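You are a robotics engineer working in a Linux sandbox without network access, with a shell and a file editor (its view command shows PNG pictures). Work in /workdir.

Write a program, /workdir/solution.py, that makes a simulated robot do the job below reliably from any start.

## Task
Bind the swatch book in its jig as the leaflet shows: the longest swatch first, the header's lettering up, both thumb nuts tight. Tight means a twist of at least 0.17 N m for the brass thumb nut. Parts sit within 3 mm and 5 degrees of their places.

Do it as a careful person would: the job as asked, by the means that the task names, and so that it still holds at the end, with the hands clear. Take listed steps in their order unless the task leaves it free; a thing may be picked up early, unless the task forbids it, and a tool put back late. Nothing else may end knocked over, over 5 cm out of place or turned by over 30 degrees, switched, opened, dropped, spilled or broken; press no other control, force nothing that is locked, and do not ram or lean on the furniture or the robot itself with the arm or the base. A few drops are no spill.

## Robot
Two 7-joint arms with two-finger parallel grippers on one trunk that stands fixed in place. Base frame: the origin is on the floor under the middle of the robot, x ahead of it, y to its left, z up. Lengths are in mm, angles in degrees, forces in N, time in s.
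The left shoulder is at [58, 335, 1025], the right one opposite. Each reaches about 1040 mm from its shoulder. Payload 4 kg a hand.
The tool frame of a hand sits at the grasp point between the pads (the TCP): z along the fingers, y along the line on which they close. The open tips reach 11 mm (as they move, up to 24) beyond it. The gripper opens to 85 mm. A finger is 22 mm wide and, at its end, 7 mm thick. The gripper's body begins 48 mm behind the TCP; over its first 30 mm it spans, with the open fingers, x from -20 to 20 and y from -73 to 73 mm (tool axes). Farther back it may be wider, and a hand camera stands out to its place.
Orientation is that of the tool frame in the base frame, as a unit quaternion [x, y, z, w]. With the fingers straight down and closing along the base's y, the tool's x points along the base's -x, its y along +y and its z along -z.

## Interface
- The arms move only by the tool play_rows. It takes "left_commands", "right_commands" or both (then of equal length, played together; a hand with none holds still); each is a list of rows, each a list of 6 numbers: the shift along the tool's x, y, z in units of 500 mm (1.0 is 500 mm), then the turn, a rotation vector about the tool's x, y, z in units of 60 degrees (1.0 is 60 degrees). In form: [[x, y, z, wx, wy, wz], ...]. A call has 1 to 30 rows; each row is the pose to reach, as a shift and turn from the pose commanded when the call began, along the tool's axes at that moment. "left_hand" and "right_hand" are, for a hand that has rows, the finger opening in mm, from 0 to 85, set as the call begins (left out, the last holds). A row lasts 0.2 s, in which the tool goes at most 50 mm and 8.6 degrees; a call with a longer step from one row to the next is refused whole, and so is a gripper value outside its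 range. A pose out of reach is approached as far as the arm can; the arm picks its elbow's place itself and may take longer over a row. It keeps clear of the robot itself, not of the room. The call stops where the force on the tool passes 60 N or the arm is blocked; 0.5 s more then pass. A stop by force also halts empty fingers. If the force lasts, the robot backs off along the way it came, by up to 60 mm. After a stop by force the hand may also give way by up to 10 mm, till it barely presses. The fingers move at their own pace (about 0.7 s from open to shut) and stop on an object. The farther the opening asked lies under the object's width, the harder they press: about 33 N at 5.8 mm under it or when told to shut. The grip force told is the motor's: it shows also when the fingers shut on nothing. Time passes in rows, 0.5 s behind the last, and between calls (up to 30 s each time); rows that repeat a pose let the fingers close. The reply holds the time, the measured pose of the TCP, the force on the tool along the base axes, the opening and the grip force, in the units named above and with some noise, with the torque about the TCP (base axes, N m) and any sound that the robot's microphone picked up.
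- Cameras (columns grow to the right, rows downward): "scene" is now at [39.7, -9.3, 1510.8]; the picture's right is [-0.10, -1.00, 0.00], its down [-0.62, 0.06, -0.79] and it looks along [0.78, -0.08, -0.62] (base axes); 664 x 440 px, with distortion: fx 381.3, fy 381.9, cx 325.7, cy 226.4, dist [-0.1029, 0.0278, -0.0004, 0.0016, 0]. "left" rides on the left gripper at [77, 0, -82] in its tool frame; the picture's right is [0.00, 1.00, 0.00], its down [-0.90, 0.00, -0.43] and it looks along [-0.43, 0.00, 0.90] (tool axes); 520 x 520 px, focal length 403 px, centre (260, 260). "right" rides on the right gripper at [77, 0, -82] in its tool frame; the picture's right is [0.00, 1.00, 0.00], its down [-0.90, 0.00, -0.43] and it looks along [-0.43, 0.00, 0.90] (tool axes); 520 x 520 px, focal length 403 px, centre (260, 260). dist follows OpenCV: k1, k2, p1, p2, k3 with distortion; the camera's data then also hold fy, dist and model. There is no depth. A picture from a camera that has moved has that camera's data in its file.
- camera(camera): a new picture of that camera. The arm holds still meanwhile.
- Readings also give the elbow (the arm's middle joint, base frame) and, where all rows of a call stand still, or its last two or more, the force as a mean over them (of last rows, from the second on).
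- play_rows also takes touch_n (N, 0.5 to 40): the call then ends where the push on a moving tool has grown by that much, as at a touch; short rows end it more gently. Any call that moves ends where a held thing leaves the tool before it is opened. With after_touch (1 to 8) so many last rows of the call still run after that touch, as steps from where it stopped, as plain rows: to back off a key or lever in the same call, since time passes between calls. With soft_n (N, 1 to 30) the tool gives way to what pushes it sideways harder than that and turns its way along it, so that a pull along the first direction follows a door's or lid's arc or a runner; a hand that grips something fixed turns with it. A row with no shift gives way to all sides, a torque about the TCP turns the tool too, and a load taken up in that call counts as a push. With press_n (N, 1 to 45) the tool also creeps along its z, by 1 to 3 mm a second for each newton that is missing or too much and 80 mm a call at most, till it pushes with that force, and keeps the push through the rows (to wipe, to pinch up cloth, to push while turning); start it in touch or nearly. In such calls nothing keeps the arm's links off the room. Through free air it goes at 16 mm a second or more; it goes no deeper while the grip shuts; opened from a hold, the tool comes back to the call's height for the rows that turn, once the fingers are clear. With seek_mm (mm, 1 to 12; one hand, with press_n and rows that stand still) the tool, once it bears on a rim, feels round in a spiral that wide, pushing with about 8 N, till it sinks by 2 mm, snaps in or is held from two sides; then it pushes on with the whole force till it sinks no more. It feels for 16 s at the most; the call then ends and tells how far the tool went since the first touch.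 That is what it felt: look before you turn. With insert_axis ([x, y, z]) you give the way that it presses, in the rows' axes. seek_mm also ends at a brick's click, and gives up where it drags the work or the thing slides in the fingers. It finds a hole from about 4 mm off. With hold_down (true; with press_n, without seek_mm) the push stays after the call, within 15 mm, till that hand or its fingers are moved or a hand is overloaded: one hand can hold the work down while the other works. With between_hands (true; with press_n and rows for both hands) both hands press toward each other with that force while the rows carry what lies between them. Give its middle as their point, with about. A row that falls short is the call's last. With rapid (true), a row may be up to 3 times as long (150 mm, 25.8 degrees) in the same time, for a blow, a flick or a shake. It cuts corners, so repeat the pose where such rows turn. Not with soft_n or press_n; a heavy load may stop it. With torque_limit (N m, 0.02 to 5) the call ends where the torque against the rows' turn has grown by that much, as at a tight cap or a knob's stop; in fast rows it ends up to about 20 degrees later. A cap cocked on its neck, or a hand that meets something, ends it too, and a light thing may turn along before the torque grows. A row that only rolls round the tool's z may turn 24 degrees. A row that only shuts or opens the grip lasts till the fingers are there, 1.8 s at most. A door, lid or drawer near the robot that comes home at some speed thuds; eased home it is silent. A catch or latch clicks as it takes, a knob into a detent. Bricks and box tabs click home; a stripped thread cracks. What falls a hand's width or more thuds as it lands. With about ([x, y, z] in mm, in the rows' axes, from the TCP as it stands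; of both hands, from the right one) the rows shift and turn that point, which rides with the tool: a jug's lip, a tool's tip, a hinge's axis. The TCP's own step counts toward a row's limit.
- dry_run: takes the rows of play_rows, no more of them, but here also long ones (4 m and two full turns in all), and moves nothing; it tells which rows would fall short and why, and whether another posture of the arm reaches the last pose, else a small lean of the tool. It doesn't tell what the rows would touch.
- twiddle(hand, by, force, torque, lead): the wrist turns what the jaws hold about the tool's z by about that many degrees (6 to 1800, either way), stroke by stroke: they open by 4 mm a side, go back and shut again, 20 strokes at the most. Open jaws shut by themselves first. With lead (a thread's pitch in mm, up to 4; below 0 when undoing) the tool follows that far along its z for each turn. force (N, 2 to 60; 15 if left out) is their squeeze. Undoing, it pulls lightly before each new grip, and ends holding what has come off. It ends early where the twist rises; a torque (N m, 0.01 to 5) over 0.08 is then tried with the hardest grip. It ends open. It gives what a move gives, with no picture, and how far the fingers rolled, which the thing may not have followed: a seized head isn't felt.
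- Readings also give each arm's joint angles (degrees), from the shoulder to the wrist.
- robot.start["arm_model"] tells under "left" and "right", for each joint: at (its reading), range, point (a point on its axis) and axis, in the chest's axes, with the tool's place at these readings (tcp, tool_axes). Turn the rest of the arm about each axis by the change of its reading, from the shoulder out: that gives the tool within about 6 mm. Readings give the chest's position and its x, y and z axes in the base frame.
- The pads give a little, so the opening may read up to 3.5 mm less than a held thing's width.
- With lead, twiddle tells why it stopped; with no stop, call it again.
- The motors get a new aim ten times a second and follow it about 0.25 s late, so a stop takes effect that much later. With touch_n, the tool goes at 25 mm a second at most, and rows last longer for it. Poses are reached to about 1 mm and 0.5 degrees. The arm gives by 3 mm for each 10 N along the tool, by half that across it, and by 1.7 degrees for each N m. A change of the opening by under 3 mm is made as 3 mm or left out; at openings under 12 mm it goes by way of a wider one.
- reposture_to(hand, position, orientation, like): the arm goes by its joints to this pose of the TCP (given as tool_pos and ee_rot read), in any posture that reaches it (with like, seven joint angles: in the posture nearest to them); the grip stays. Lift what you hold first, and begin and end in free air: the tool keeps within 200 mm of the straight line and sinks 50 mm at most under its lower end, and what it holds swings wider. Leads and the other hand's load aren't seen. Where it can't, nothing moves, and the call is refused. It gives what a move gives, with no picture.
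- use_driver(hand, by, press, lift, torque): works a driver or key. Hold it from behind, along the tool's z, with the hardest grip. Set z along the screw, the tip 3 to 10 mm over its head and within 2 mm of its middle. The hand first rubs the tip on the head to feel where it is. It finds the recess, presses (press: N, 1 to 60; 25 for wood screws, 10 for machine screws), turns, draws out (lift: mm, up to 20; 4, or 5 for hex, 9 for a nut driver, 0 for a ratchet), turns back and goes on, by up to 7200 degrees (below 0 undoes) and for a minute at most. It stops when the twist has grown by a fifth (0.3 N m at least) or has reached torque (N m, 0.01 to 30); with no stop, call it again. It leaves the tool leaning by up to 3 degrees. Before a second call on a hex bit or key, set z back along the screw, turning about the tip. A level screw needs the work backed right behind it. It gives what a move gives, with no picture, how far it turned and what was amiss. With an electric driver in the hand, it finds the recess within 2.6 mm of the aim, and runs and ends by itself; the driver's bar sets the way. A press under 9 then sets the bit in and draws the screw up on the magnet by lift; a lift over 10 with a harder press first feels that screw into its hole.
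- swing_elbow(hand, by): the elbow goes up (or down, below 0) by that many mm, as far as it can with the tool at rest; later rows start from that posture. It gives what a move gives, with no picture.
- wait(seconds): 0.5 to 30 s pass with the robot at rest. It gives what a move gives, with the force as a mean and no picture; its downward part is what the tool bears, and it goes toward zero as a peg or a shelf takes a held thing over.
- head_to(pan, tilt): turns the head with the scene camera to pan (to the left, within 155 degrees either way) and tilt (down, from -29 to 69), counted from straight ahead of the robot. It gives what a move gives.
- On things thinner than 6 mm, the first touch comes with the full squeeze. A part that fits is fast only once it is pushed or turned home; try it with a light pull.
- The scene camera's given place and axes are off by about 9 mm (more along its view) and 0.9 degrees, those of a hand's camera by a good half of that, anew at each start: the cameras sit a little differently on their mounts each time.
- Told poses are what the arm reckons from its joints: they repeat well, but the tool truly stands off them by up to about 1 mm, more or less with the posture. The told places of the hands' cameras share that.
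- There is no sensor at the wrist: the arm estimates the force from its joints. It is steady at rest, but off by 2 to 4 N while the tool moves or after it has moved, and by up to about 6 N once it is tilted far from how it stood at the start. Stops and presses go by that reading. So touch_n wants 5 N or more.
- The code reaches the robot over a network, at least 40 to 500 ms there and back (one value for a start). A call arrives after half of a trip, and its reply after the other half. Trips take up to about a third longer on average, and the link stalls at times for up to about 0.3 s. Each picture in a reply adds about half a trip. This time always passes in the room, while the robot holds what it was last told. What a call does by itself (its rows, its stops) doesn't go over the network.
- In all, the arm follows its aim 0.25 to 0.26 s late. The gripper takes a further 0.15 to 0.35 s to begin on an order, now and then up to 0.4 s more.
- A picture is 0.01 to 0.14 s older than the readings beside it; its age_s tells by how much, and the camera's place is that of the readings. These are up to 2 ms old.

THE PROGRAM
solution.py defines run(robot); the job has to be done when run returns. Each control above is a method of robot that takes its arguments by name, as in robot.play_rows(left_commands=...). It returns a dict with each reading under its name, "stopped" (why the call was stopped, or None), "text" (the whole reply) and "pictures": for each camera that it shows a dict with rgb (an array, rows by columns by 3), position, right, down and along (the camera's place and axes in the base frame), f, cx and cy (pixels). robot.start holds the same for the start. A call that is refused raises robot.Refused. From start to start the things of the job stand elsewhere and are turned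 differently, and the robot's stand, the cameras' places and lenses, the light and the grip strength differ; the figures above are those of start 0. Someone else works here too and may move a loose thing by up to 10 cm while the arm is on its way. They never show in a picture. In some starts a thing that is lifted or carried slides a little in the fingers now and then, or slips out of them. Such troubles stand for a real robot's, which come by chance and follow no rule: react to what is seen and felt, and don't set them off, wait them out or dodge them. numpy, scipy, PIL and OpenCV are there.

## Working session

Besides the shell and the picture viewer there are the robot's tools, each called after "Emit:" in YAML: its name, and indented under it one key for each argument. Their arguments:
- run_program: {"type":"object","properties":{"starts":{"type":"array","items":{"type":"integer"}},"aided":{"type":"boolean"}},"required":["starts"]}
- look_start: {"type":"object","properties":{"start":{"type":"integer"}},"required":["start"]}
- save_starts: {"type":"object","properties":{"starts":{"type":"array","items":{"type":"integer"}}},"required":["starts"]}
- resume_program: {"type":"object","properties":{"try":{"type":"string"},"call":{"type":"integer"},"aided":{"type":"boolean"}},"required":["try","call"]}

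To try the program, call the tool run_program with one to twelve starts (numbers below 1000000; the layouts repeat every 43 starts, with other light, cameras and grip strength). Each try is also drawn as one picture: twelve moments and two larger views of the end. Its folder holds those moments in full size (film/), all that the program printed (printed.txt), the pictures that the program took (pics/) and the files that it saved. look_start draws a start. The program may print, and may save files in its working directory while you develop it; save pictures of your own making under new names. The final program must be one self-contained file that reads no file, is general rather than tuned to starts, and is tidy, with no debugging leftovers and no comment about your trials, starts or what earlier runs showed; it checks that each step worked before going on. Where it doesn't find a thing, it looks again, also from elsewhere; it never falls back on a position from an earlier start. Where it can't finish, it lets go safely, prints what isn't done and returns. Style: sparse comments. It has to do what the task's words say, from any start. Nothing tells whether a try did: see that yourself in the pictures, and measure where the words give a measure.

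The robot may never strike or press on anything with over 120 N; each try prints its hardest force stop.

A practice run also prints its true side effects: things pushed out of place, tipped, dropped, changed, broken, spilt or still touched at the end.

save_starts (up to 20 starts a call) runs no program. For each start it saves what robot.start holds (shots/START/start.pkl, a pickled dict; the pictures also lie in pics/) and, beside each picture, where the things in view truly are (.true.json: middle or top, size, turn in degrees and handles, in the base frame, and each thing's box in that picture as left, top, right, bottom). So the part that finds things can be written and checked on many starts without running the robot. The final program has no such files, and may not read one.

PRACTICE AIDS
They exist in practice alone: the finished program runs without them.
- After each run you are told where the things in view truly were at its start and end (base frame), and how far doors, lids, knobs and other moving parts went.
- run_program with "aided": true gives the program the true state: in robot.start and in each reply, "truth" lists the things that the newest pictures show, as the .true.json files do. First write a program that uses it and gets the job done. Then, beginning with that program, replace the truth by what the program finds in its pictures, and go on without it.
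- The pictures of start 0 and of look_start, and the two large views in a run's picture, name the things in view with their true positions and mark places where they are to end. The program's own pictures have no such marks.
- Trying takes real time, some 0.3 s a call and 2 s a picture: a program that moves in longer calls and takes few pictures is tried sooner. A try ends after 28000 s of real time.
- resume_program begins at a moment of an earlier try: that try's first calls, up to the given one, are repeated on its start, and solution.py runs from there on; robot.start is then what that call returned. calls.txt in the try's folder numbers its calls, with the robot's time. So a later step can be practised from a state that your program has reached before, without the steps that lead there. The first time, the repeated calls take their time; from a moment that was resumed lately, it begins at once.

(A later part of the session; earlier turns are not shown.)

View /workdir/pics/m0.png

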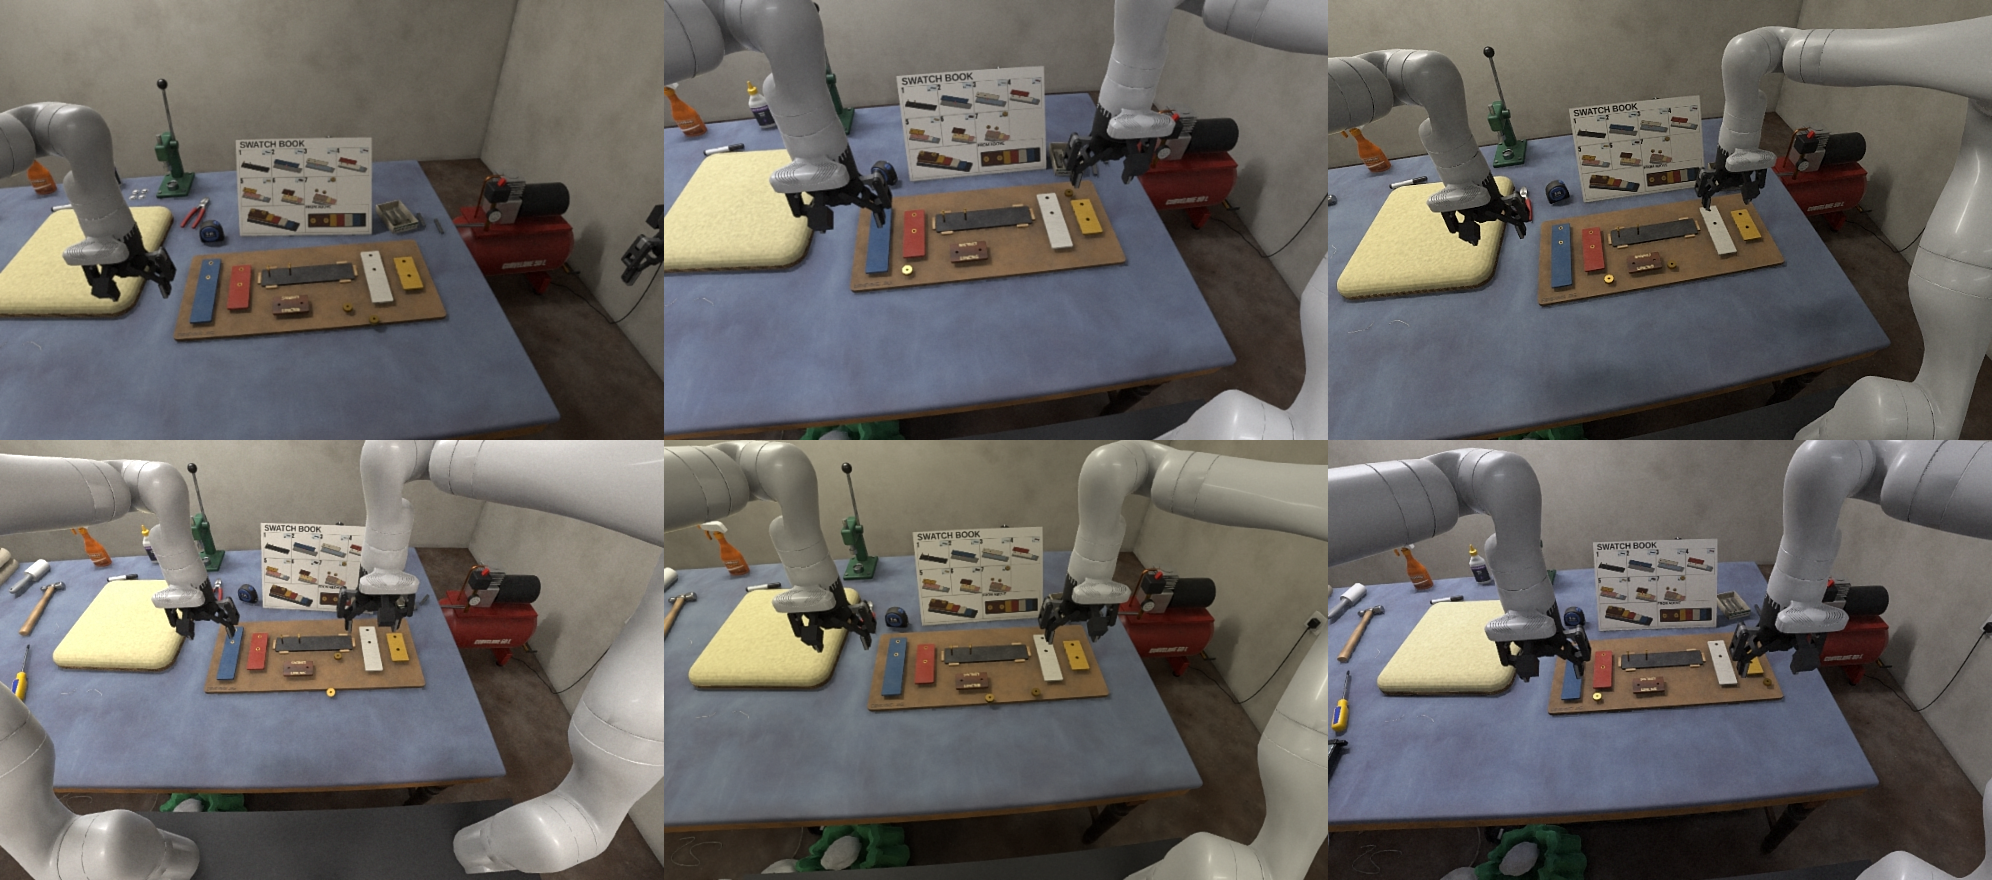

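View /workdir/pics/m1.png

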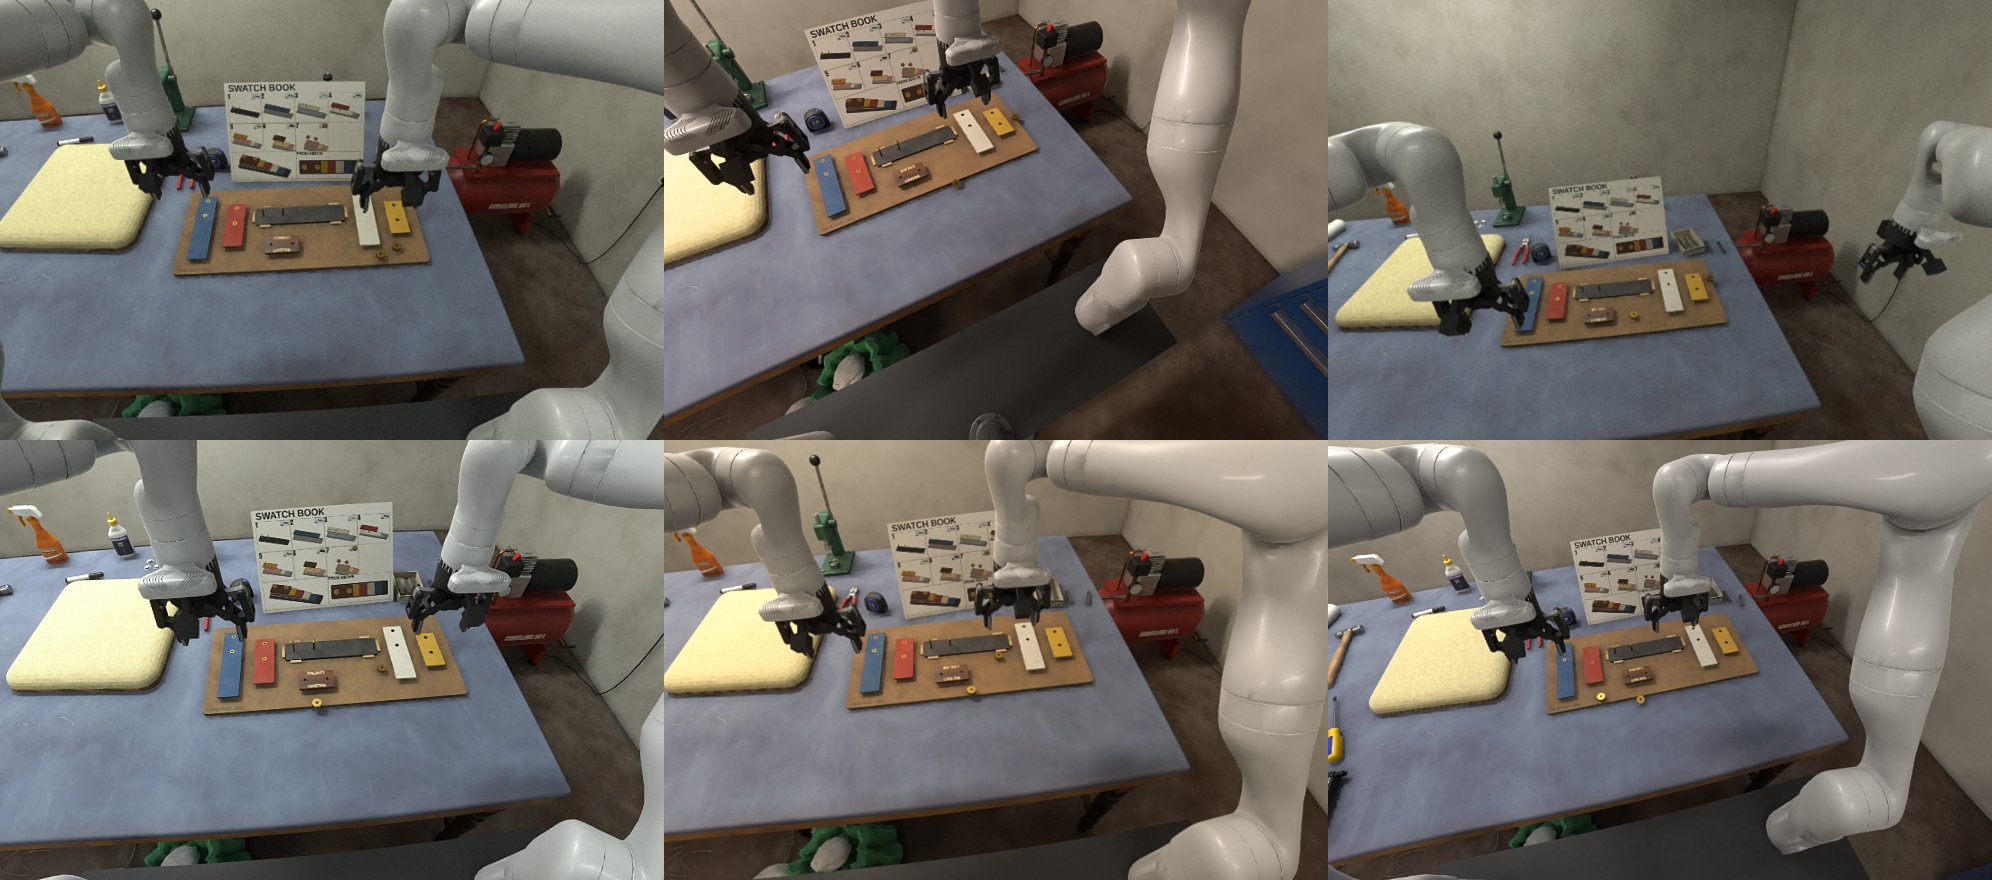

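View /workdir/pics/m2.png

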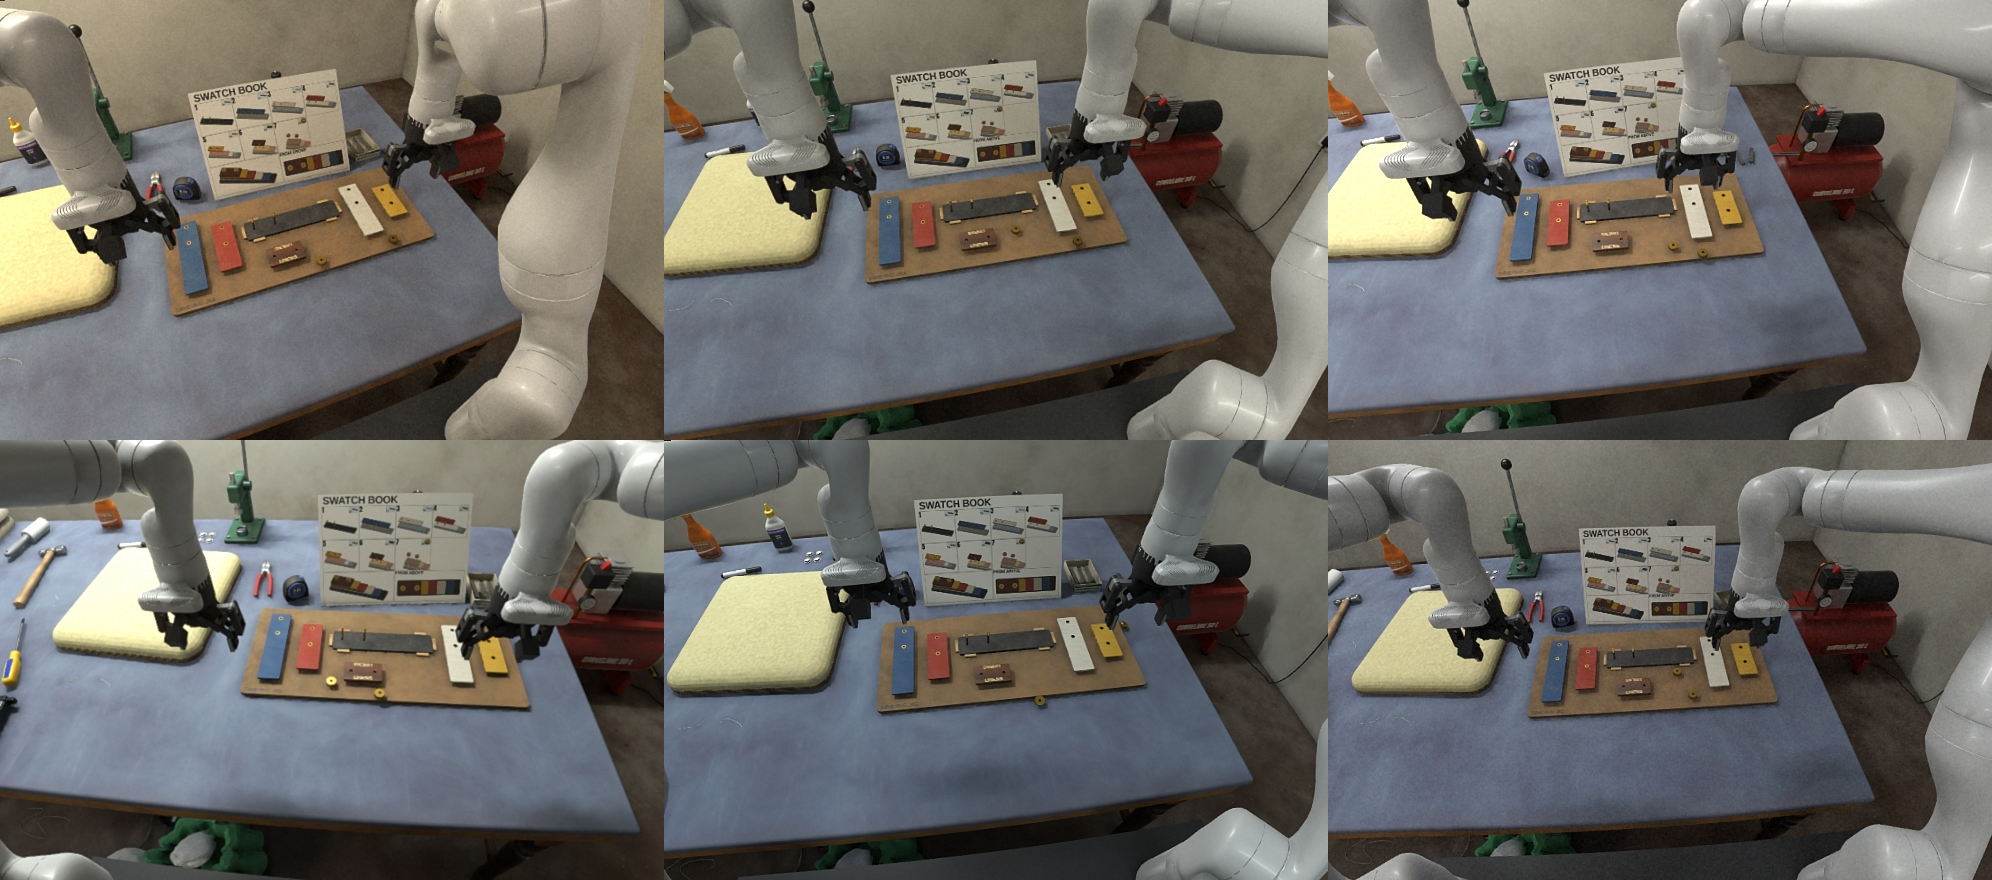

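```bash
cd /workdir; python3 -c "
import json,pickle,glob
import numpy as np
for i in range(20):
    th={}
    for f in glob.glob(f'shots/{i}/pics/*.true.json'):
        for t in json.load(open(f))['things']:
            th[(t['name'],tuple(t['centre']))]=t
    s=pickle.load(open(f'shots/{i}/start.pkl','rb'))
    print(i,'L',s['left_tool_pos'],s['left_ee_rot'],'R',s['right_tool_pos'],s['right_ee_rot'],'chest',s['chest position'],s['head pan, tilt'], s['pictures']['scene']['position'], s['pictures']['scene']['f'],s['pictures']['left']['f'],s['pictures']['right']['f'])
    print('   ',' | '.join(f\"{t['name'].split()[0]} {t['centre']} y{t['yaw']} t{t['tilt']}\" for k,t in sorted(th.items())))
    if i<3 or i==19: print('   ', [t['size'] for k,t in sorted(th.items())])
"
```

```text
0 L [509.3, 275.7, 1017.6] [0.002, 1.0, -0.001, 0.0] R [423.1, -634.8, 1042.3] [0.0, 1.0, 0.0, 0.0] chest [0.0, -0.0, 1024.8] [-5.6, 38.2] [  39.7   -9.3 1510.8] 381.3 403.3 403.3
    blue [750.0, 245.0, 763.0] y-180.0 t0 | brass [604.0, -182.0, 759.0] y3.0 t0 | brass [649.0, -123.0, 759.0] y-144.0 t0 | cream [750.0, -215.0, 763.0] y-180.0 t0 | red [750.0, 155.0, 763.0] y-180.0 t0 | walnut [670.0, 20.0, 764.0] y-90.0 t0 | yellow [750.0, -305.0, 763.0] y-180.0 t0
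    [[225.0, 54.0, 6.0], [25.0, 25.0, 14.0], [25.0, 25.0, 14.0], [190.0, 54.0, 6.0], [155.0, 54.0, 6.0], [91.0, 54.0, 9.0], [120.0, 54.0, 6.0]]
1 L [431.1, 159.2, 1060.6] [0.003, 1.0, 0.0, -0.002] R [473.9, -266.4, 1067.9] [0.0, 1.0, 0.001, 0.0] chest [-0.0, 0.1, 1025.0] [-7.2, 50.1] [  28.4  -10.8 1491.9] 367.2 403.3 403.3
    binding [650.0, -80.0, 750.0] y-90.0 t0 | blue [650.0, 195.0, 763.0] y180.0 t0 | brass [535.0, 121.0, 759.0] y-32.0 t0 | brass [744.0, -333.0, 759.0] y-142.0 t0 | cream [650.0, -265.0, 763.0] y180.0 t0 | red [650.0, 105.0, 763.0] y180.0 t0 | swatch [680.0, -80.0, 778.0] y-90.0 t0 | walnut [570.0, -30.0, 764.0] y-90.0 t0 | yellow [650.0, -355.0, 763.0] y180.0 t0
    [[680.0, 300.0, 20.0], [225.0, 54.0, 6.0], [25.0, 25.0, 14.0], [25.0, 25.0, 14.0], [190.0, 54.0, 6.0], [155.0, 54.0, 6.0], [256.0, 62.0, 52.0], [91.0, 54.0, 9.0], [120.0, 54.0, 6.0]]
2 L [498.5, 215.4, 1022.3] [0.0, 1.0, 0.0, 0.001] R [521.3, -263.0, 1000.1] [0.0, 1.0, 0.0, -0.001] chest [-0.1, -0.2, 1024.7] [-10.4, 46.3] [  31.6  -16.2 1497.9] 333.1 403.3 403.3
    binding [650.0, -130.0, 750.0] y-90.0 t0 | blue [650.0, 145.0, 763.0] y-180.0 t0 | brass [536.0, 20.0, 759.0] y-35.0 t0 | brass [550.0, -153.0, 759.0] y86.0 t0 | cream [650.0, -315.0, 763.0] y-180.0 t0 | red [650.0, 55.0, 763.0] y-180.0 t0 | swatch [680.0, -130.0, 778.0] y-90.0 t0 | walnut [570.0, -80.0, 764.0] y-90.0 t0 | yellow [650.0, -405.0, 763.0] y-180.0 t0
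    [[680.0, 300.0, 20.0], [225.0, 54.0, 6.0], [25.0, 25.0, 14.0], [25.0, 25.0, 14.0], [190.0, 54.0, 6.0], [155.0, 54.0, 6.0], [256.0, 62.0, 52.0], [91.0, 54.0, 9.0], [120.0, 54.0, 6.0]]
3 L [483.1, 249.2, 1017.4] [0.0, 1.0, 0.0, 0.0] R [447.7, -105.1, 1061.2] [0.0, 1.0, 0.0, 0.0] chest [-0.1, -0.1, 1024.7] [-2.4, 52.2] [  26.7   -3.4 1488.9] 291.5 403.3 403.3
    binding [650.0, 20.0, 750.0] y-90.0 t0 | blue [650.0, 295.0, 763.0] y180.0 t0 | brass [489.0, -27.0, 749.0] y168.0 t29 | brass [617.0, -56.0, 759.0] y91.0 t0 | cream [650.0, -165.0, 763.0] y180.0 t0 | red [650.0, 205.0, 763.0] y180.0 t0 | swatch [680.0, 20.0, 778.0] y-90.0 t0 | walnut [570.0, 70.0, 764.0] y-90.0 t0 | yellow [650.0, -255.0, 763.0] y180.0 t0
4 L [496.7, 220.9, 1050.5] [-0.001, 1.0, 0.0, 0.0] R [492.2, -230.8, 1044.5] [0.001, 1.0, 0.0, 0.001] chest [0.0, -0.0, 1024.9] [-4.5, 49.2] [  29.8   -6.8 1493.3] 330.8 403.3 403.3
    binding [700.0, -80.0, 750.0] y-90.0 t0 | blue [700.0, 195.0, 763.0] y180.0 t0 | brass [558.0, -76.0, 759.0] y110.0 t0 | brass [569.0, -206.0, 759.0] y36.0 t0 | cream [700.0, -265.0, 763.0] y180.0 t0 | red [700.0, 105.0, 763.0] y180.0 t0 | swatch [730.0, -80.0, 778.0] y-90.0 t0 | walnut [620.0, -30.0, 764.0] y-90.0 t0 | yellow [700.0, -355.0, 763.0] y180.0 t0
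5 L [435.4, 146.7, 1080.1] [0.001, 1.0, 0.0, -0.001] R [400.7, -225.5, 1095.2] [0.0, 1.0, 0.0, 0.0] chest [0.1, 0.1, 1024.9] [-4.3, 46.1] [  33.    -6.7 1498. ] 334.2 403.3 403.3
    blue [750.0, 195.0, 763.0] y180.0 t0 | brass [640.0, 118.0, 759.0] y127.0 t0 | brass [654.0, -383.0, 759.0] y8.0 t0 | cream [750.0, -265.0, 763.0] y180.0 t0 | red [750.0, 105.0, 763.0] y180.0 t0 | walnut [670.0, -30.0, 764.0] y-90.0 t0 | yellow [750.0, -355.0, 763.0] y180.0 t0
6 L [490.5, 233.6, 1053.3] [0.0, 1.0, 0.0, 0.0] R [433.8, -153.6, 1057.2] [-0.002, 1.0, 0.0, 0.003] chest [-0.1, -0.0, 1024.8] [-3.4, 51.1] [  27.9   -5.  1490.6] 345.0 403.3 403.3
    binding [650.0, 20.0, 750.0] y-90.0 t0 | blue [650.0, 295.0, 763.0] y-180.0 t0 | brass [524.0, -188.0, 759.0] y-33.0 t0 | brass [547.0, -235.0, 759.0] y32.0 t0 | cream [650.0, -165.0, 763.0] y-180.0 t0 | red [650.0, 205.0, 763.0] y-180.0 t0 | swatch [680.0, 20.0, 778.0] y-90.0 t0 | walnut [570.0, 70.0, 764.0] y-90.0 t0 | yellow [650.0, -255.0, 763.0] y-180.0 t0
7 L [437.7, 140.3, 1093.2] [0.0, 1.0, 0.0, 0.0] R [498.6, -216.5, 1046.7] [0.001, 1.0, 0.001, 0.001] chest [0.1, -0.1, 1025.0] [-26.1, 60.5] [   9.   -31.8 1477.6] 313.0 403.3 403.3
    binding [700.0, -130.0, 750.0] y-90.0 t0 | blue [700.0, 145.0, 763.0] y180.0 t0 | brass [540.0, -188.0, 751.0] y75.0 t48 | brass [695.0, -467.0, 759.0] y-2.0 t0 | cream [700.0, -315.0, 763.0] y180.0 t0 | red [700.0, 55.0, 763.0] y180.0 t0 | swatch [730.0, -130.0, 778.0] y-90.0 t0 | walnut [620.0, -80.0, 764.0] y-90.0 t0 | yellow [700.0, -405.0, 763.0] y180.0 t0
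8 L [404.3, 219.5, 1087.4] [0.0, 1.0, 0.0, 0.0] R [450.8, -599.1, 1044.3] [-0.002, 1.0, 0.002, 0.0] chest [0.0, 0.2, 1024.8] [-7.8, 35.3] [  41.4  -13.4 1515.7] 308.3 403.3 403.3
    blue [750.0, 295.0, 763.0] y180.0 t0 | brass [659.0, -38.0, 759.0] y38.0 t0 | brass [782.0, -314.0, 759.0] y3.0 t0 | cream [750.0, -165.0, 763.0] y180.0 t0 | red [750.0, 205.0, 763.0] y180.0 t0 | walnut [670.0, 70.0, 764.0] y-90.0 t0 | yellow [750.0, -255.0, 763.0] y180.0 t0
9 L [436.4, 143.4, 1084.1] [0.001, 1.0, 0.0, 0.0] R [476.3, -261.8, 1030.9] [0.001, 1.0, 0.001, 0.0] chest [-0.2, 0.1, 1024.7] [-4.6, 50.9] [  27.9   -6.8 1490.8] 348.4 403.3 403.3
    binding [650.0, -80.0, 750.0] y-90.0 t0 | blue [650.0, 195.0, 763.0] y180.0 t0 | brass [501.0, -26.0, 759.0] y-27.0 t0 | brass [596.0, -207.0, 759.0] y-80.0 t0 | cream [650.0, -265.0, 763.0] y180.0 t0 | red [650.0, 105.0, 763.0] y180.0 t0 | swatch [680.0, -80.0, 778.0] y-90.0 t0 | walnut [570.0, -30.0, 764.0] y-90.0 t0 | yellow [650.0, -355.0, 763.0] y180.0 t0
10 L [491.9, 230.9, 1032.1] [0.0, 1.0, 0.0, 0.0] R [529.5, -119.6, 1022.6] [-0.003, 1.0, 0.0, 0.0] chest [-0.1, 0.0, 1024.7] [-7.6, 50.1] [  28.3  -11.3 1492. ] 335.9 403.3 403.3
    binding [700.0, -30.0, 750.0] y-90.0 t0 | blue [700.0, 245.0, 763.0] y180.0 t0 | brass [558.0, -29.0, 759.0] y2.0 t0 | brass [670.0, -119.0, 759.0] y81.0 t0 | cream [700.0, -215.0, 763.0] y180.0 t0 | red [700.0, 155.0, 763.0] y180.0 t0 | swatch [730.0, -30.0, 778.0] y-90.0 t0 | walnut [620.0, 20.0, 764.0] y-90.0 t0 | yellow [700.0, -305.0, 763.0] y180.0 t0
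11 L [440.8, 129.9, 1063.8] [0.0, 1.0, 0.0, 0.0] R [514.5, -176.1, 1007.2] [0.0, 1.0, 0.0, 0.0] chest [0.1, 0.0, 1024.8] [-12.8, 51.8] [  25.2  -18.5 1489.5] 283.6 403.3 403.3
    binding [650.0, -130.0, 750.0] y-90.0 t0 | blue [650.0, 145.0, 763.0] y180.0 t0 | brass [488.0, -73.0, 749.0] y-53.0 t27 | brass [516.0, 41.0, 759.0] y137.0 t0 | cream [650.0, -315.0, 763.0] y180.0 t0 | red [650.0, 55.0, 763.0] y180.0 t0 | swatch [680.0, -130.0, 778.0] y-90.0 t0 | walnut [570.0, -80.0, 764.0] y-90.0 t0 | yellow [650.0, -405.0, 763.0] y180.0 t0
12 L [443.5, 121.3, 1049.3] [0.0, 1.0, 0.0, 0.0] R [486.4, -395.3, 1001.3] [0.0, 1.0, 0.0, 0.0] chest [-0.0, 0.0, 1024.8] [-20.1, 49.1] [  24.9  -29.7 1493.5] 368.0 403.3 403.3
    binding [650.0, -180.0, 750.0] y-90.0 t0 | blue [650.0, 95.0, 763.0] y-180.0 t0 | brass [522.0, -402.0, 759.0] y-175.0 t0 | brass [522.0, -206.0, 759.0] y-172.0 t0 | cream [650.0, -365.0, 763.0] y-180.0 t0 | red [650.0, 5.0, 763.0] y-180.0 t0 | swatch [680.0, -180.0, 778.0] y-90.0 t0 | walnut [570.0, -130.0, 764.0] y-90.0 t0 | yellow [650.0, -455.0, 763.0] y-180.0 t0
13 L [431.3, 158.3, 1094.1] [0.001, 1.0, -0.001, 0.0] R [472.5, -268.6, 1042.5] [0.0, 1.0, 0.0, 0.001] chest [-0.1, 0.2, 1024.8] [-10.1, 50.7] [  27.1  -14.8 1491.1] 358.7 403.3 403.3
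    binding [650.0, -130.0, 750.0] y-90.0 t0 | blue [650.0, 145.0, 763.0] y180.0 t0 | brass [519.0, -332.0, 759.0] y83.0 t0 | brass [585.0, -184.0, 759.0] y150.0 t0 | cream [650.0, -315.0, 763.0] y180.0 t0 | red [650.0, 55.0, 763.0] y180.0 t0 | swatch [680.0, -130.0, 778.0] y-90.0 t0 | walnut [570.0, -80.0, 764.0] y-90.0 t0 | yellow [650.0, -405.0, 763.0] y180.0 t0
14 L [414.1, 200.2, 1086.1] [0.0, 1.0, -0.001, 0.0] R [518.4, -161.4, 995.1] [-0.001, 1.0, 0.002, 0.0] chest [-0.0, -0.1, 1024.8] [-7.1, 51.2] [  27.3  -10.4 1490.5] 350.8 403.3 403.3
    binding [650.0, -30.0, 750.0] y-90.0 t0 | blue [650.0, 245.0, 763.0] y180.0 t0 | brass [509.0, -207.0, 759.0] y164.0 t0 | brass [539.0, -137.0, 759.0] y30.0 t0 | cream [650.0, -215.0, 763.0] y180.0 t0 | red [650.0, 155.0, 763.0] y180.0 t0 | swatch [680.0, -30.0, 778.0] y-90.0 t0 | walnut [570.0, 20.0, 764.0] y-90.0 t0 | yellow [650.0, -305.0, 763.0] y180.0 t0
15 L [479.8, 255.9, 994.5] [0.0, 1.0, -0.001, 0.0] R [486.5, -243.1, 994.1] [0.001, 1.0, 0.0, 0.0] chest [0.1, -0.1, 1024.8] [4.2, 49.7] [  29.4    6.2 1492.6] 388.2 403.3 403.3
    binding [700.0, -80.0, 750.0] y-90.0 t0 | blue [700.0, 195.0, 763.0] y180.0 t0 | brass [561.0, -69.0, 759.0] y116.0 t0 | brass [589.0, 44.0, 759.0] y102.0 t0 | cream [700.0, -265.0, 763.0] y180.0 t0 | red [700.0, 105.0, 763.0] y180.0 t0 | swatch [730.0, -80.0, 778.0] y-90.0 t0 | walnut [620.0, -30.0, 764.0] y-90.0 t0 | yellow [700.0, -355.0, 763.0] y180.0 t0
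16 L [524.6, 140.9, 1028.4] [0.0, 1.0, 0.0, 0.0] R [443.5, -314.9, 1054.0] [0.001, 1.0, 0.0, 0.0] chest [-0.1, 0.2, 1024.8] [-6.5, 52.1] [  26.3   -9.4 1489. ] 367.3 403.3 403.3
    binding [650.0, -130.0, 750.0] y-90.0 t0 | blue [650.0, 145.0, 763.0] y180.0 t0 | brass [487.0, -184.0, 749.0] y-50.0 t25 | brass [712.0, -482.0, 749.0] y-33.0 t27 | cream [650.0, -315.0, 763.0] y180.0 t0 | red [650.0, 55.0, 763.0] y180.0 t0 | swatch [680.0, -130.0, 778.0] y-90.0 t0 | walnut [570.0, -80.0, 764.0] y-90.0 t0 | yellow [650.0, -405.0, 763.0] y180.0 t0
17 L [472.4, 269.1, 1031.7] [0.0, 1.0, 0.001, 0.001] R [500.2, -212.2, 990.5] [0.001, 1.0, 0.001, 0.0] chest [0.1, 0.1, 1024.9] [-3.1, 50.7] [  34.2   -4.8 1484.1] 337.2 403.3 403.3
    binding [650.0, -30.0, 750.0] y-90.0 t0 | blue [650.0, 245.0, 763.0] y180.0 t0 | brass [534.0, -138.0, 759.0] y28.0 t0 | brass [616.0, -104.0, 759.0] y140.0 t0 | cream [650.0, -215.0, 763.0] y180.0 t0 | red [650.0, 155.0, 763.0] y180.0 t0 | swatch [680.0, -30.0, 778.0] y-90.0 t0 | walnut [570.0, 20.0, 764.0] y-90.0 t0 | yellow [650.0, -305.0, 763.0] y180.0 t0
18 L [494.1, 226.4, 1036.6] [0.0, 1.0, 0.0, 0.0] R [510.3, -185.8, 1044.7] [0.0, 1.0, 0.0, 0.0] chest [0.1, 0.1, 1024.7] [-7.8, 51.1] [  27.2  -11.3 1490.5] 376.8 403.3 403.3
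    binding [650.0, -30.0, 750.0] y-90.0 t0 | blue [650.0, 245.0, 763.0] y180.0 t0 | brass [485.0, -186.0, 752.0] y94.0 t90 | brass [600.0, -385.0, 752.0] y179.0 t90 | cream [650.0, -215.0, 763.0] y180.0 t0 | red [650.0, 155.0, 763.0] y180.0 t0 | swatch [680.0, -30.0, 778.0] y-90.0 t0 | walnut [570.0, 20.0, 764.0] y-90.0 t0 | yellow [650.0, -305.0, 763.0] y180.0 t0
19 L [485.6, 244.5, 1011.0] [0.0, 1.0, 0.0, 0.0] R [495.7, -222.8, 1033.3] [0.0, 1.0, 0.0, 0.0] chest [-0.0, 0.1, 1024.8] [0.4, 49.8] [2.9300e+01 6.0000e-01 1.4924e+03] 303.8 403.3 403.3
    binding [650.0, -30.0, 750.0] y-90.0 t0 | blue [650.0, 245.0, 763.0] y-180.0 t0 | brass [607.0, -383.0, 752.0] y-1.0 t90 | brass [657.0, -365.0, 759.0] y-39.0 t0 | cream [650.0, -215.0, 763.0] y-180.0 t0 | red [650.0, 155.0, 763.0] y-180.0 t0 | swatch [680.0, -30.0, 778.0] y-90.0 t0 | walnut [570.0, 20.0, 764.0] y-90.0 t0 | yellow [650.0, -305.0, 763.0] y-180.0 t0
    [[680.0, 300.0, 20.0], [225.0, 54.0, 6.0], [25.0, 25.0, 14.0], [25.0, 25.0, 14.0], [190.0, 54.0, 6.0], [155.0, 54.0, 6.0], [256.0, 62.0, 52.0], [91.0, 54.0, 9.0], [120.0, 54.0, 6.0]]
```

Emit:
look_start:
  start: 4

```text
time: 0.0
left_tool_pos: [496.7, 220.9, 1050.5]
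left_ee_rot: [-0.001, 1.0, 0.0, 0.0]
left_contact_force: [0.0, 0.0, 0.1]
left_moment: [0.0, 0.0, 0.0]
left_width: 85.1
left_finger_force: 0.1
left_joint angles: [-3.1, 21.8, -25.3, 80.8, 9.3, 79.4, 157.6]
left_elbow: [213.0, 343.9, 1417.0]
right_tool_pos: [492.2, -230.8, 1044.5]
right_ee_rot: [0.001, 1.0, 0.0, 0.001]
right_contact_force: [0.1, 0.0, 0.0]
right_moment: [-0.02, 0.0, -0.01]
right_width: 85.1
right_finger_force: 0.1
right_joint angles: [-26.1, 32.5, -66.2, 82.3, 29.6, 84.1, 140.3]
right_elbow: [254.0, -435.1, 1382.9]
chest position: [0.0, -0.0, 1024.9]
chest axes: [[1.0, -0.0002, 0.0], [0.0002, 1.0, 0.0], [0.0, 0.0, 1.0]]
head pan, tilt: [-4.5, 49.2]
pictures: runs/002_start4/pics/000_scene.png, runs/002_start4/pics/000_right.png, runs/002_start4/pics/000_left.png
```

View /workdir/runs/002_start4/pics/000_scene.png

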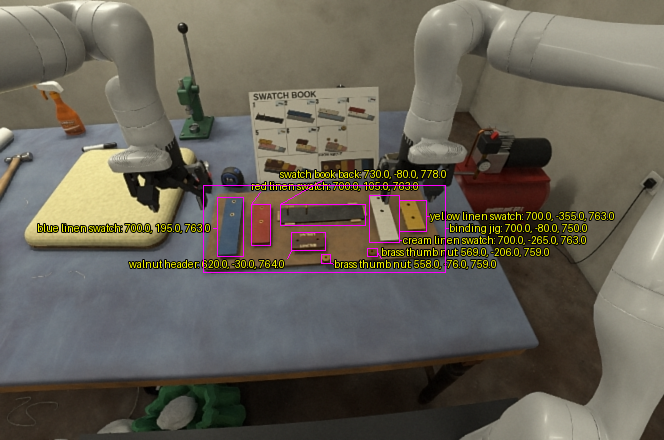

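View /workdir/runs/002_start4/pics/000_right.png

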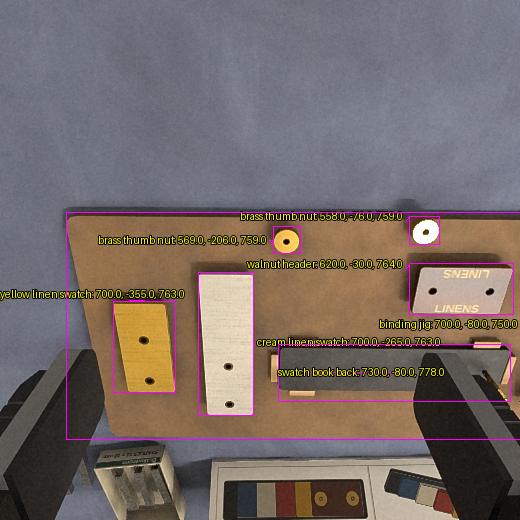

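```bash
cd /workdir; cat shots/1/pics/*.true.json | python3 -c "
import sys,json,re
s=sys.stdin.read()
d=json.JSONDecoder(); i=0
while i<len(s):
    o,i=d.raw_decode(s,i)
    for t in o['things']: print(t)
    print()
"; ls -R runs
```

```text
{'name': 'blue linen swatch', 'centre': [650.0, 195.0, 763.0], 'size': [225.0, 54.0, 6.0], 'yaw': 180.0, 'tilt': 0, 'foot_top_z': [760.0, 766.0], 'box': [265, 259, 318, 419]}
{'name': 'cream linen swatch', 'centre': [650.0, -265.0, 763.0], 'size': [190.0, 54.0, 6.0], 'yaw': 180.0, 'tilt': 0, 'foot_top_z': [760.0, 766.0]}
{'name': 'red linen swatch', 'centre': [650.0, 105.0, 763.0], 'size': [155.0, 54.0, 6.0], 'yaw': 180.0, 'tilt': 0, 'foot_top_z': [760.0, 766.0], 'box': [184, 288, 237, 399]}
{'name': 'yellow linen swatch', 'centre': [650.0, -355.0, 763.0], 'size': [120.0, 54.0, 6.0], 'yaw': 180.0, 'tilt': 0, 'foot_top_z': [760.0, 766.0]}
{'name': 'walnut header', 'centre': [570.0, -30.0, 764.0], 'size': [91.0, 54.0, 9.0], 'yaw': -90.0, 'tilt': 0, 'foot_top_z': [760.0, 769.0], 'box': [35, 265, 130, 312]}
{'name': 'brass thumb nut', 'centre': [535.0, 121.0, 759.0], 'size': [25.0, 25.0, 14.0], 'yaw': -32.0, 'tilt': 0, 'foot_top_z': [752.0, 766.0], 'box': [211, 245, 235, 270]}
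{'name': 'brass thumb nut', 'centre': [744.0, -333.0, 759.0], 'size': [25.0, 25.0, 14.0], 'yaw': -142.0, 'tilt': 0, 'foot_top_z': [752.0, 766.0]}
{'name': 'binding jig', 'centre': [650.0, -80.0, 750.0], 'size': [680.0, 300.0, 20.0], 'yaw': -90.0, 'tilt': 0, 'foot_top_z': [740.0, 760.0], 'box': [0, 220, 354, 433]}
{'name': 'swatch book back', 'centre': [680.0, -80.0, 778.0], 'size': [256.0, 62.0, 52.0], 'yaw': -90.0, 'tilt': 0, 'foot_top_z': [752.0, 804.0], 'box': [0, 341, 169, 393]}

{'name': 'blue linen swatch', 'centre': [650.0, 195.0, 763.0], 'size': [225.0, 54.0, 6.0], 'yaw': 180.0, 'tilt': 0, 'foot_top_z': [760.0, 766.0]}
{'name': 'cream linen swatch', 'centre': [650.0, -265.0, 763.0], 'size': [190.0, 54.0, 6.0], 'yaw': 180.0, 'tilt': 0, 'foot_top_z': [760.0, 766.0], 'box': [238, 231, 290, 377]}
{'name': 'red linen swatch', 'centre': [650.0, 105.0, 763.0], 'size': [155.0, 54.0, 6.0], 'yaw': 180.0, 'tilt': 0, 'foot_top_z': [760.0, 766.0]}
{'name': 'yellow linen swatch', 'centre': [650.0, -355.0, 763.0], 'size': [120.0, 54.0, 6.0], 'yaw': 180.0, 'tilt': 0, 'foot_top_z': [760.0, 766.0], 'box': [154, 262, 211, 354]}
{'name': 'walnut header', 'centre': [570.0, -30.0, 764.0], 'size': [91.0, 54.0, 9.0], 'yaw': -90.0, 'tilt': 0, 'foot_top_z': [760.0, 769.0], 'box': [440, 221, 520, 271]}
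{'name': 'brass thumb nut', 'centre': [535.0, 121.0, 759.0], 'size': [25.0, 25.0, 14.0], 'yaw': -32.0, 'tilt': 0, 'foot_top_z': [752.0, 766.0]}
{'name': 'brass thumb nut', 'centre': [744.0, -333.0, 759.0], 'size': [25.0, 25.0, 14.0], 'yaw': -142.0, 'tilt': 0, 'foot_top_z': [752.0, 766.0], 'box': [198, 363, 219, 384]}
{'name': 'binding jig', 'centre': [650.0, -80.0, 750.0], 'size': [680.0, 300.0, 20.0], 'yaw': -90.0, 'tilt': 0, 'foot_top_z': [740.0, 760.0], 'box': [111, 174, 520, 402]}
{'name': 'swatch book back', 'centre': [680.0, -80.0, 778.0], 'size': [256.0, 62.0, 52.0], 'yaw': -90.0, 'tilt': 0, 'foot_top_z': [752.0, 804.0], 'box': [310, 305, 520, 354]}

{'name': 'blue linen swatch', 'centre': [650.0, 195.0, 763.0], 'size': [225.0, 54.0, 6.0], 'yaw': 180.0, 'tilt': 0, 'foot_top_z': [760.0, 766.0], 'box': [201, 205, 228, 274]}
{'name': 'cream linen swatch', 'centre': [650.0, -265.0, 763.0], 'size': [190.0, 54.0, 6.0], 'yaw': 180.0, 'tilt': 0, 'foot_top_z': [760.0, 766.0], 'box': [373, 193, 409, 249]}
{'name': 'red linen swatch', 'centre': [650.0, 105.0, 763.0], 'size': [155.0, 54.0, 6.0], 'yaw': 180.0, 'tilt': 0, 'foot_top_z': [760.0, 766.0], 'box': [239, 209, 261, 258]}
{'name': 'yellow linen swatch', 'centre': [650.0, -355.0, 763.0], 'size': [120.0, 54.0, 6.0], 'yaw': 180.0, 'tilt': 0, 'foot_top_z': [760.0, 766.0], 'box': [406, 199, 438, 235]}
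{'name': 'walnut header', 'centre': [570.0, -30.0, 764.0], 'size': [91.0, 54.0, 9.0], 'yaw': -90.0, 'tilt': 0, 'foot_top_z': [760.0, 769.0], 'box': [286, 241, 324, 264]}
{'name': 'brass thumb nut', 'centre': [535.0, 121.0, 759.0], 'size': [25.0, 25.0, 14.0], 'yaw': -32.0, 'tilt': 0, 'foot_top_z': [752.0, 766.0], 'box': [238, 265, 249, 276]}
{'name': 'brass thumb nut', 'centre': [744.0, -333.0, 759.0], 'size': [25.0, 25.0, 14.0], 'yaw': -142.0, 'tilt': 0, 'foot_top_z': [752.0, 766.0], 'box': [400, 189, 409, 197]}
{'name': 'binding jig', 'centre': [650.0, -80.0, 750.0], 'size': [680.0, 300.0, 20.0], 'yaw': -90.0, 'tilt': 0, 'foot_top_z': [740.0, 760.0], 'box': [186, 181, 462, 293]}
{'name': 'swatch book back', 'centre': [680.0, -80.0, 778.0], 'size': [256.0, 62.0, 52.0], 'yaw': -90.0, 'tilt': 0, 'foot_top_z': [752.0, 804.0], 'box': [271, 205, 368, 233]}

runs:
002_start4

runs/002_start4:
pics

runs/002_start4/pics:
000_left.json
000_left.png
000_right.json
000_right.png
000_scene.json
000_scene.png
```

```bash
mkdir -p /workdir/dev; cd /workdir; cat > dev/motion0.py <<'EOF'
import numpy as np, pickle
from scipy.spatial.transform import Rotation as Rot
DOWN = np.diag([-1.0, 1.0, -1.0])
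def down(yaw=0.0, pitch=0.0, roll=0.0):
    return Rot.from_euler('z', yaw, degrees=True).as_matrix() @ DOWN @ Rot.from_euler('yx', [pitch, roll], degrees=True).as_matrix()
class Bot:
    def __init__(s, robot):
        s.r = robot; s.last = robot.start; s.log = []
    def pose(s, h):
        return np.array(s.last[h+'_tool_pos'], float), Rot.from_quat(s.last[h+'_ee_rot']).as_matrix()
    def rows(s, h, p, R, step=45., turn=8.):
        p0, R0 = s.pose(h)
        d = R0.T @ (np.asarray(p, float) - p0); w = Rot.from_matrix(R0.T @ R).as_rotvec(degrees=True)
        n = max(1, int(np.ceil(max(np.linalg.norm(d)/step, np.linalg.norm(w)/turn))))
        return [list(d*k/n/500)+list(w*k/n/60) for k in range(1, n+1)]
    def go(s, h, p, R, width=None, step=45., turn=8., hold=0, **kw):
        while True:
            rows = s.rows(h, p, R, step, turn)
            more = len(rows)+hold > 30
            rows = rows[:30-hold] if more else rows+[rows[-1]]*hold
            a = {h+'_commands': rows}
            if width is not None: a[h+'_hand'] = width
            s.last = s.r.play_rows(**a, **kw)
            if s.last['stopped'] or not more: break
        if s.last['stopped']: print('stopped', s.last['stopped'])
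        return s.last
    def pic(s, c, tag=''):
        r = s.r.camera(camera=c); s.last = r
        s.log.append((tag, c, r))
        return r['pictures'][c]
    def save(s):
        pickle.dump(s.log, open('log.pkl', 'wb'))
EOF
cat > dev/e1.py <<'EOF'
def run(robot):
    b = Bot(robot)
    T = robot.start['truth']
    print(T)
    th = T['things'] if isinstance(T, dict) else T
    J = np.array([t for t in th if t['name'].startswith('walnut')][0]['centre']) + [80,-50,0]
    J[2] = 0
    print(J)
    r = b.go('right', J+[-200,-400,1000], down(0)); print(r['text']); print(r.keys())
    h='left'
    r = b.go(h, J+[30,85,900], down(0), hold=2); print(r['text']); b.pic(h,'posts')
    r = b.go(h, J+[30,85,830], down(0), hold=2); b.pic(h,'posts')
    r = b.go(h, J+[30,85,830], down(90), hold=2); print(r['text']); b.pic(h,'posts')
    r = b.go(h, J+[30,85,830], down(0,-35), hold=2); print(r['text']); b.pic(h,'posts')
    r = b.go(h, J+[-80,50,830], down(0), hold=2); b.pic(h,'header')
    r = b.go(h, J+[-80,50,800], down(0,-30), hold=2); b.pic(h,'header')
    r = b.go(h, J+[60,230,830], down(0), hold=2); b.pic(h,'sw')
    nuts = [np.array(t['centre']) for t in th if t['name'].startswith('brass')]
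    r = b.go(h, J+[60,230,900], down(0), hold=2)
    for n in nuts:
        if n[1] < -250: continue
        b.go(h, n+[0,0,100], down(0))
        b.go(h, n+[20,0,40], down(0), hold=2); b.pic(h,'nut')
        b.go(h, n+[0,0,45], down(0,-35), hold=2); b.pic(h,'nut')
        b.go(h, n+[0,0,100], down(0))
    r = b.go(h, J+[0,0,950], down(0,-45), hold=2); print(r['text']); b.pic(h,'leaflet')
    r = b.go(h, J+[70,-60,900], down(0,-35), hold=2); print(r['text']); b.pic(h,'leaflet')
    b.save()
EOF
cat dev/motion0.py dev/e1.py > solution.py
python3 -c "
exec(open('dev/motion0.py').read())
print(down(0,-35).round(2))"
```

```text
[[-0.82  0.    0.57]
 [ 0.    1.    0.  ]
 [-0.57  0.   -0.82]]
```

Emit:
run_program:
  starts: [4]
  aided: true

```text
start 4: the program crashed; ended at 6 s after 3 calls; force stops 0; side effects: none; picture: runs/003_start4/film.png
truly, at the start (base frame, mm): blue linen swatch middle [700.0, 195.0, 763.0], turned 180.0 degrees; cream linen swatch middle [700.0, -265.0, 763.0], turned 180.0 degrees; red linen swatch middle [700.0, 105.0, 763.0], turned 180.0 degrees; yellow linen swatch middle [700.0, -355.0, 763.0], turned 180.0 degrees; walnut header middle [620.0, -30.0, 764.0], turned -90.0 degrees; brass thumb nut middle [558.0, -76.0, 759.0], turned 110.0 degrees; brass thumb nut middle [569.0, -206.0, 759.0], turned 36.0 degrees; binding jig middle [700.0, -80.0, 750.0], turned -90.0 degrees; swatch book back middle [730.0, -80.0, 778.0], turned -90.0 degrees
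truly, at the end (base frame, mm): blue linen swatch middle [700.0, 195.0, 763.0], turned 180.0 degrees; cream linen swatch middle [700.0, -265.0, 763.0], turned 180.0 degrees; red linen swatch middle [700.0, 105.0, 763.0], turned 180.0 degrees; yellow linen swatch middle [700.0, -355.0, 763.0], turned 180.0 degrees; walnut header middle [620.0, -30.0, 764.0], turned -90.0 degrees; brass thumb nut middle [558.0, -76.0, 759.0], turned 110.0 degrees; brass thumb nut middle [569.0, -206.0, 759.0], turned 36.0 degrees; swatch book back middle [730.0, -80.0, 778.0], turned -90.0 degrees; binding jig middle [700.0, -80.0, 750.0], turned -90.0 degrees; tape measure middle [907.0, 211.0, 773.0], turned -100.0 degrees; swatch book leaflet middle [994.0, -81.0, 873.0], turned -88.0 degrees
contact_force: [0.4, 0.1, -1.9]
right_moment: [0.15, 0.21, 0.14]
right_width: 85.1
right_finger_force: 0.1
right_joint angles: [-55.6, 38.4, -66.2, 83.9, 35.2, 80.3, 168.2]
right_elbow: [197.0, -547.0, 1358.0]
right joints allow a turn about the tool's z of: [360.0, -30.0]
chest position: [0.0, -0.0, 1024.9]
chest axes: [[1.0, 0.0, 0.0], [0.0, 1.0, 0.0], [0.0, 0.0, 1.0]]
head pan, tilt: [-4.5, 49.2]
dict_keys(['stopped', 'text', 'time', 'left_tool_pos', 'left_ee_rot', 'left_contact_force', 'left_moment', 'left_width', 'left_finger_force', 'left_joint angles', 'left_elbow', 'right_tool_pos', 'right_ee_rot', 'right_contact_force', 'right_moment', 'right_width', 'right_finger_force', 'right_joint angles', 'right_elbow', "right joints allow a turn about the tool's z of", 'chest position', 'chest axes', 'head pan, tilt', 'truth', 'pictures'])
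time: 5.8
left_tool_pos: [701.8, 31.4, 917.9]
left_ee_rot: [0.0, 1.0, -0.001, 0.002]
left_contact_force: [0.1, 0.7, 0.3]
left_moment: [-0.05, 0.24, -0.02]
left_width: 85.1
left_finger_force: 0.0
left_joint angles: [24.8, 73.9, -19.0, 1.1, 18.9, 104.8, 154.8]
left_elbow: [429.0, 166.0, 1144.2]
left hand out of reach, approached as far as the arm can: row 8 (row 8: joint 4 at its end (1 is at the shoulder); short by 42.0 mm and 0.0 degrees)
right_tool_pos: [500.2, -478.9, 1000.0]
right_ee_rot: [0.001, 1.0, 0.0, 0.001]
right_contact_force: [0.7, 0.1, -1.7]
right_moment: [0.18, 0.1, 0.1]
right_width: 85.1
right_finger_force: 0.0
right_joint angles: [-55.8, 38.4, -66.3, 84.0, 35.2, 80.3, 168.2]
right_elbow: [197.0, -547.0, 1358.0]
left joints allow a turn about the tool's z of: [20.0, -330.0]
chest position: [0.0, -0.0, 1024.9]
chest axes: [[1.0, 0.0, 0.0], [0.0, 1.0, 0.0], [0.0, 0.0, 1.0]]
head pan, tilt: [-4.5, 49.2]
Traceback (most recent call last):
  File "solution.py", line 44, in run
    r = b.go(h, J+[30,85,830], down(0), hold=2); b.pic(h,'posts')
  File "solution.py", line 18, in go
    rows = s.rows(h, p, R, step, turn)
  File "solution.py", line 12, in rows
    p0, R0 = s.pose(h)
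             ~~~~~~^^^
  File "solution.py", line 10, in pose
    return np.array(s.last[h+'_tool_pos'], float), Rot.from_quat(s.last[h+'_ee_rot']).as_matrix()
                    ~~~~~~^^^^^^^^^^^^^^^
KeyError: 'left_tool_pos'
```

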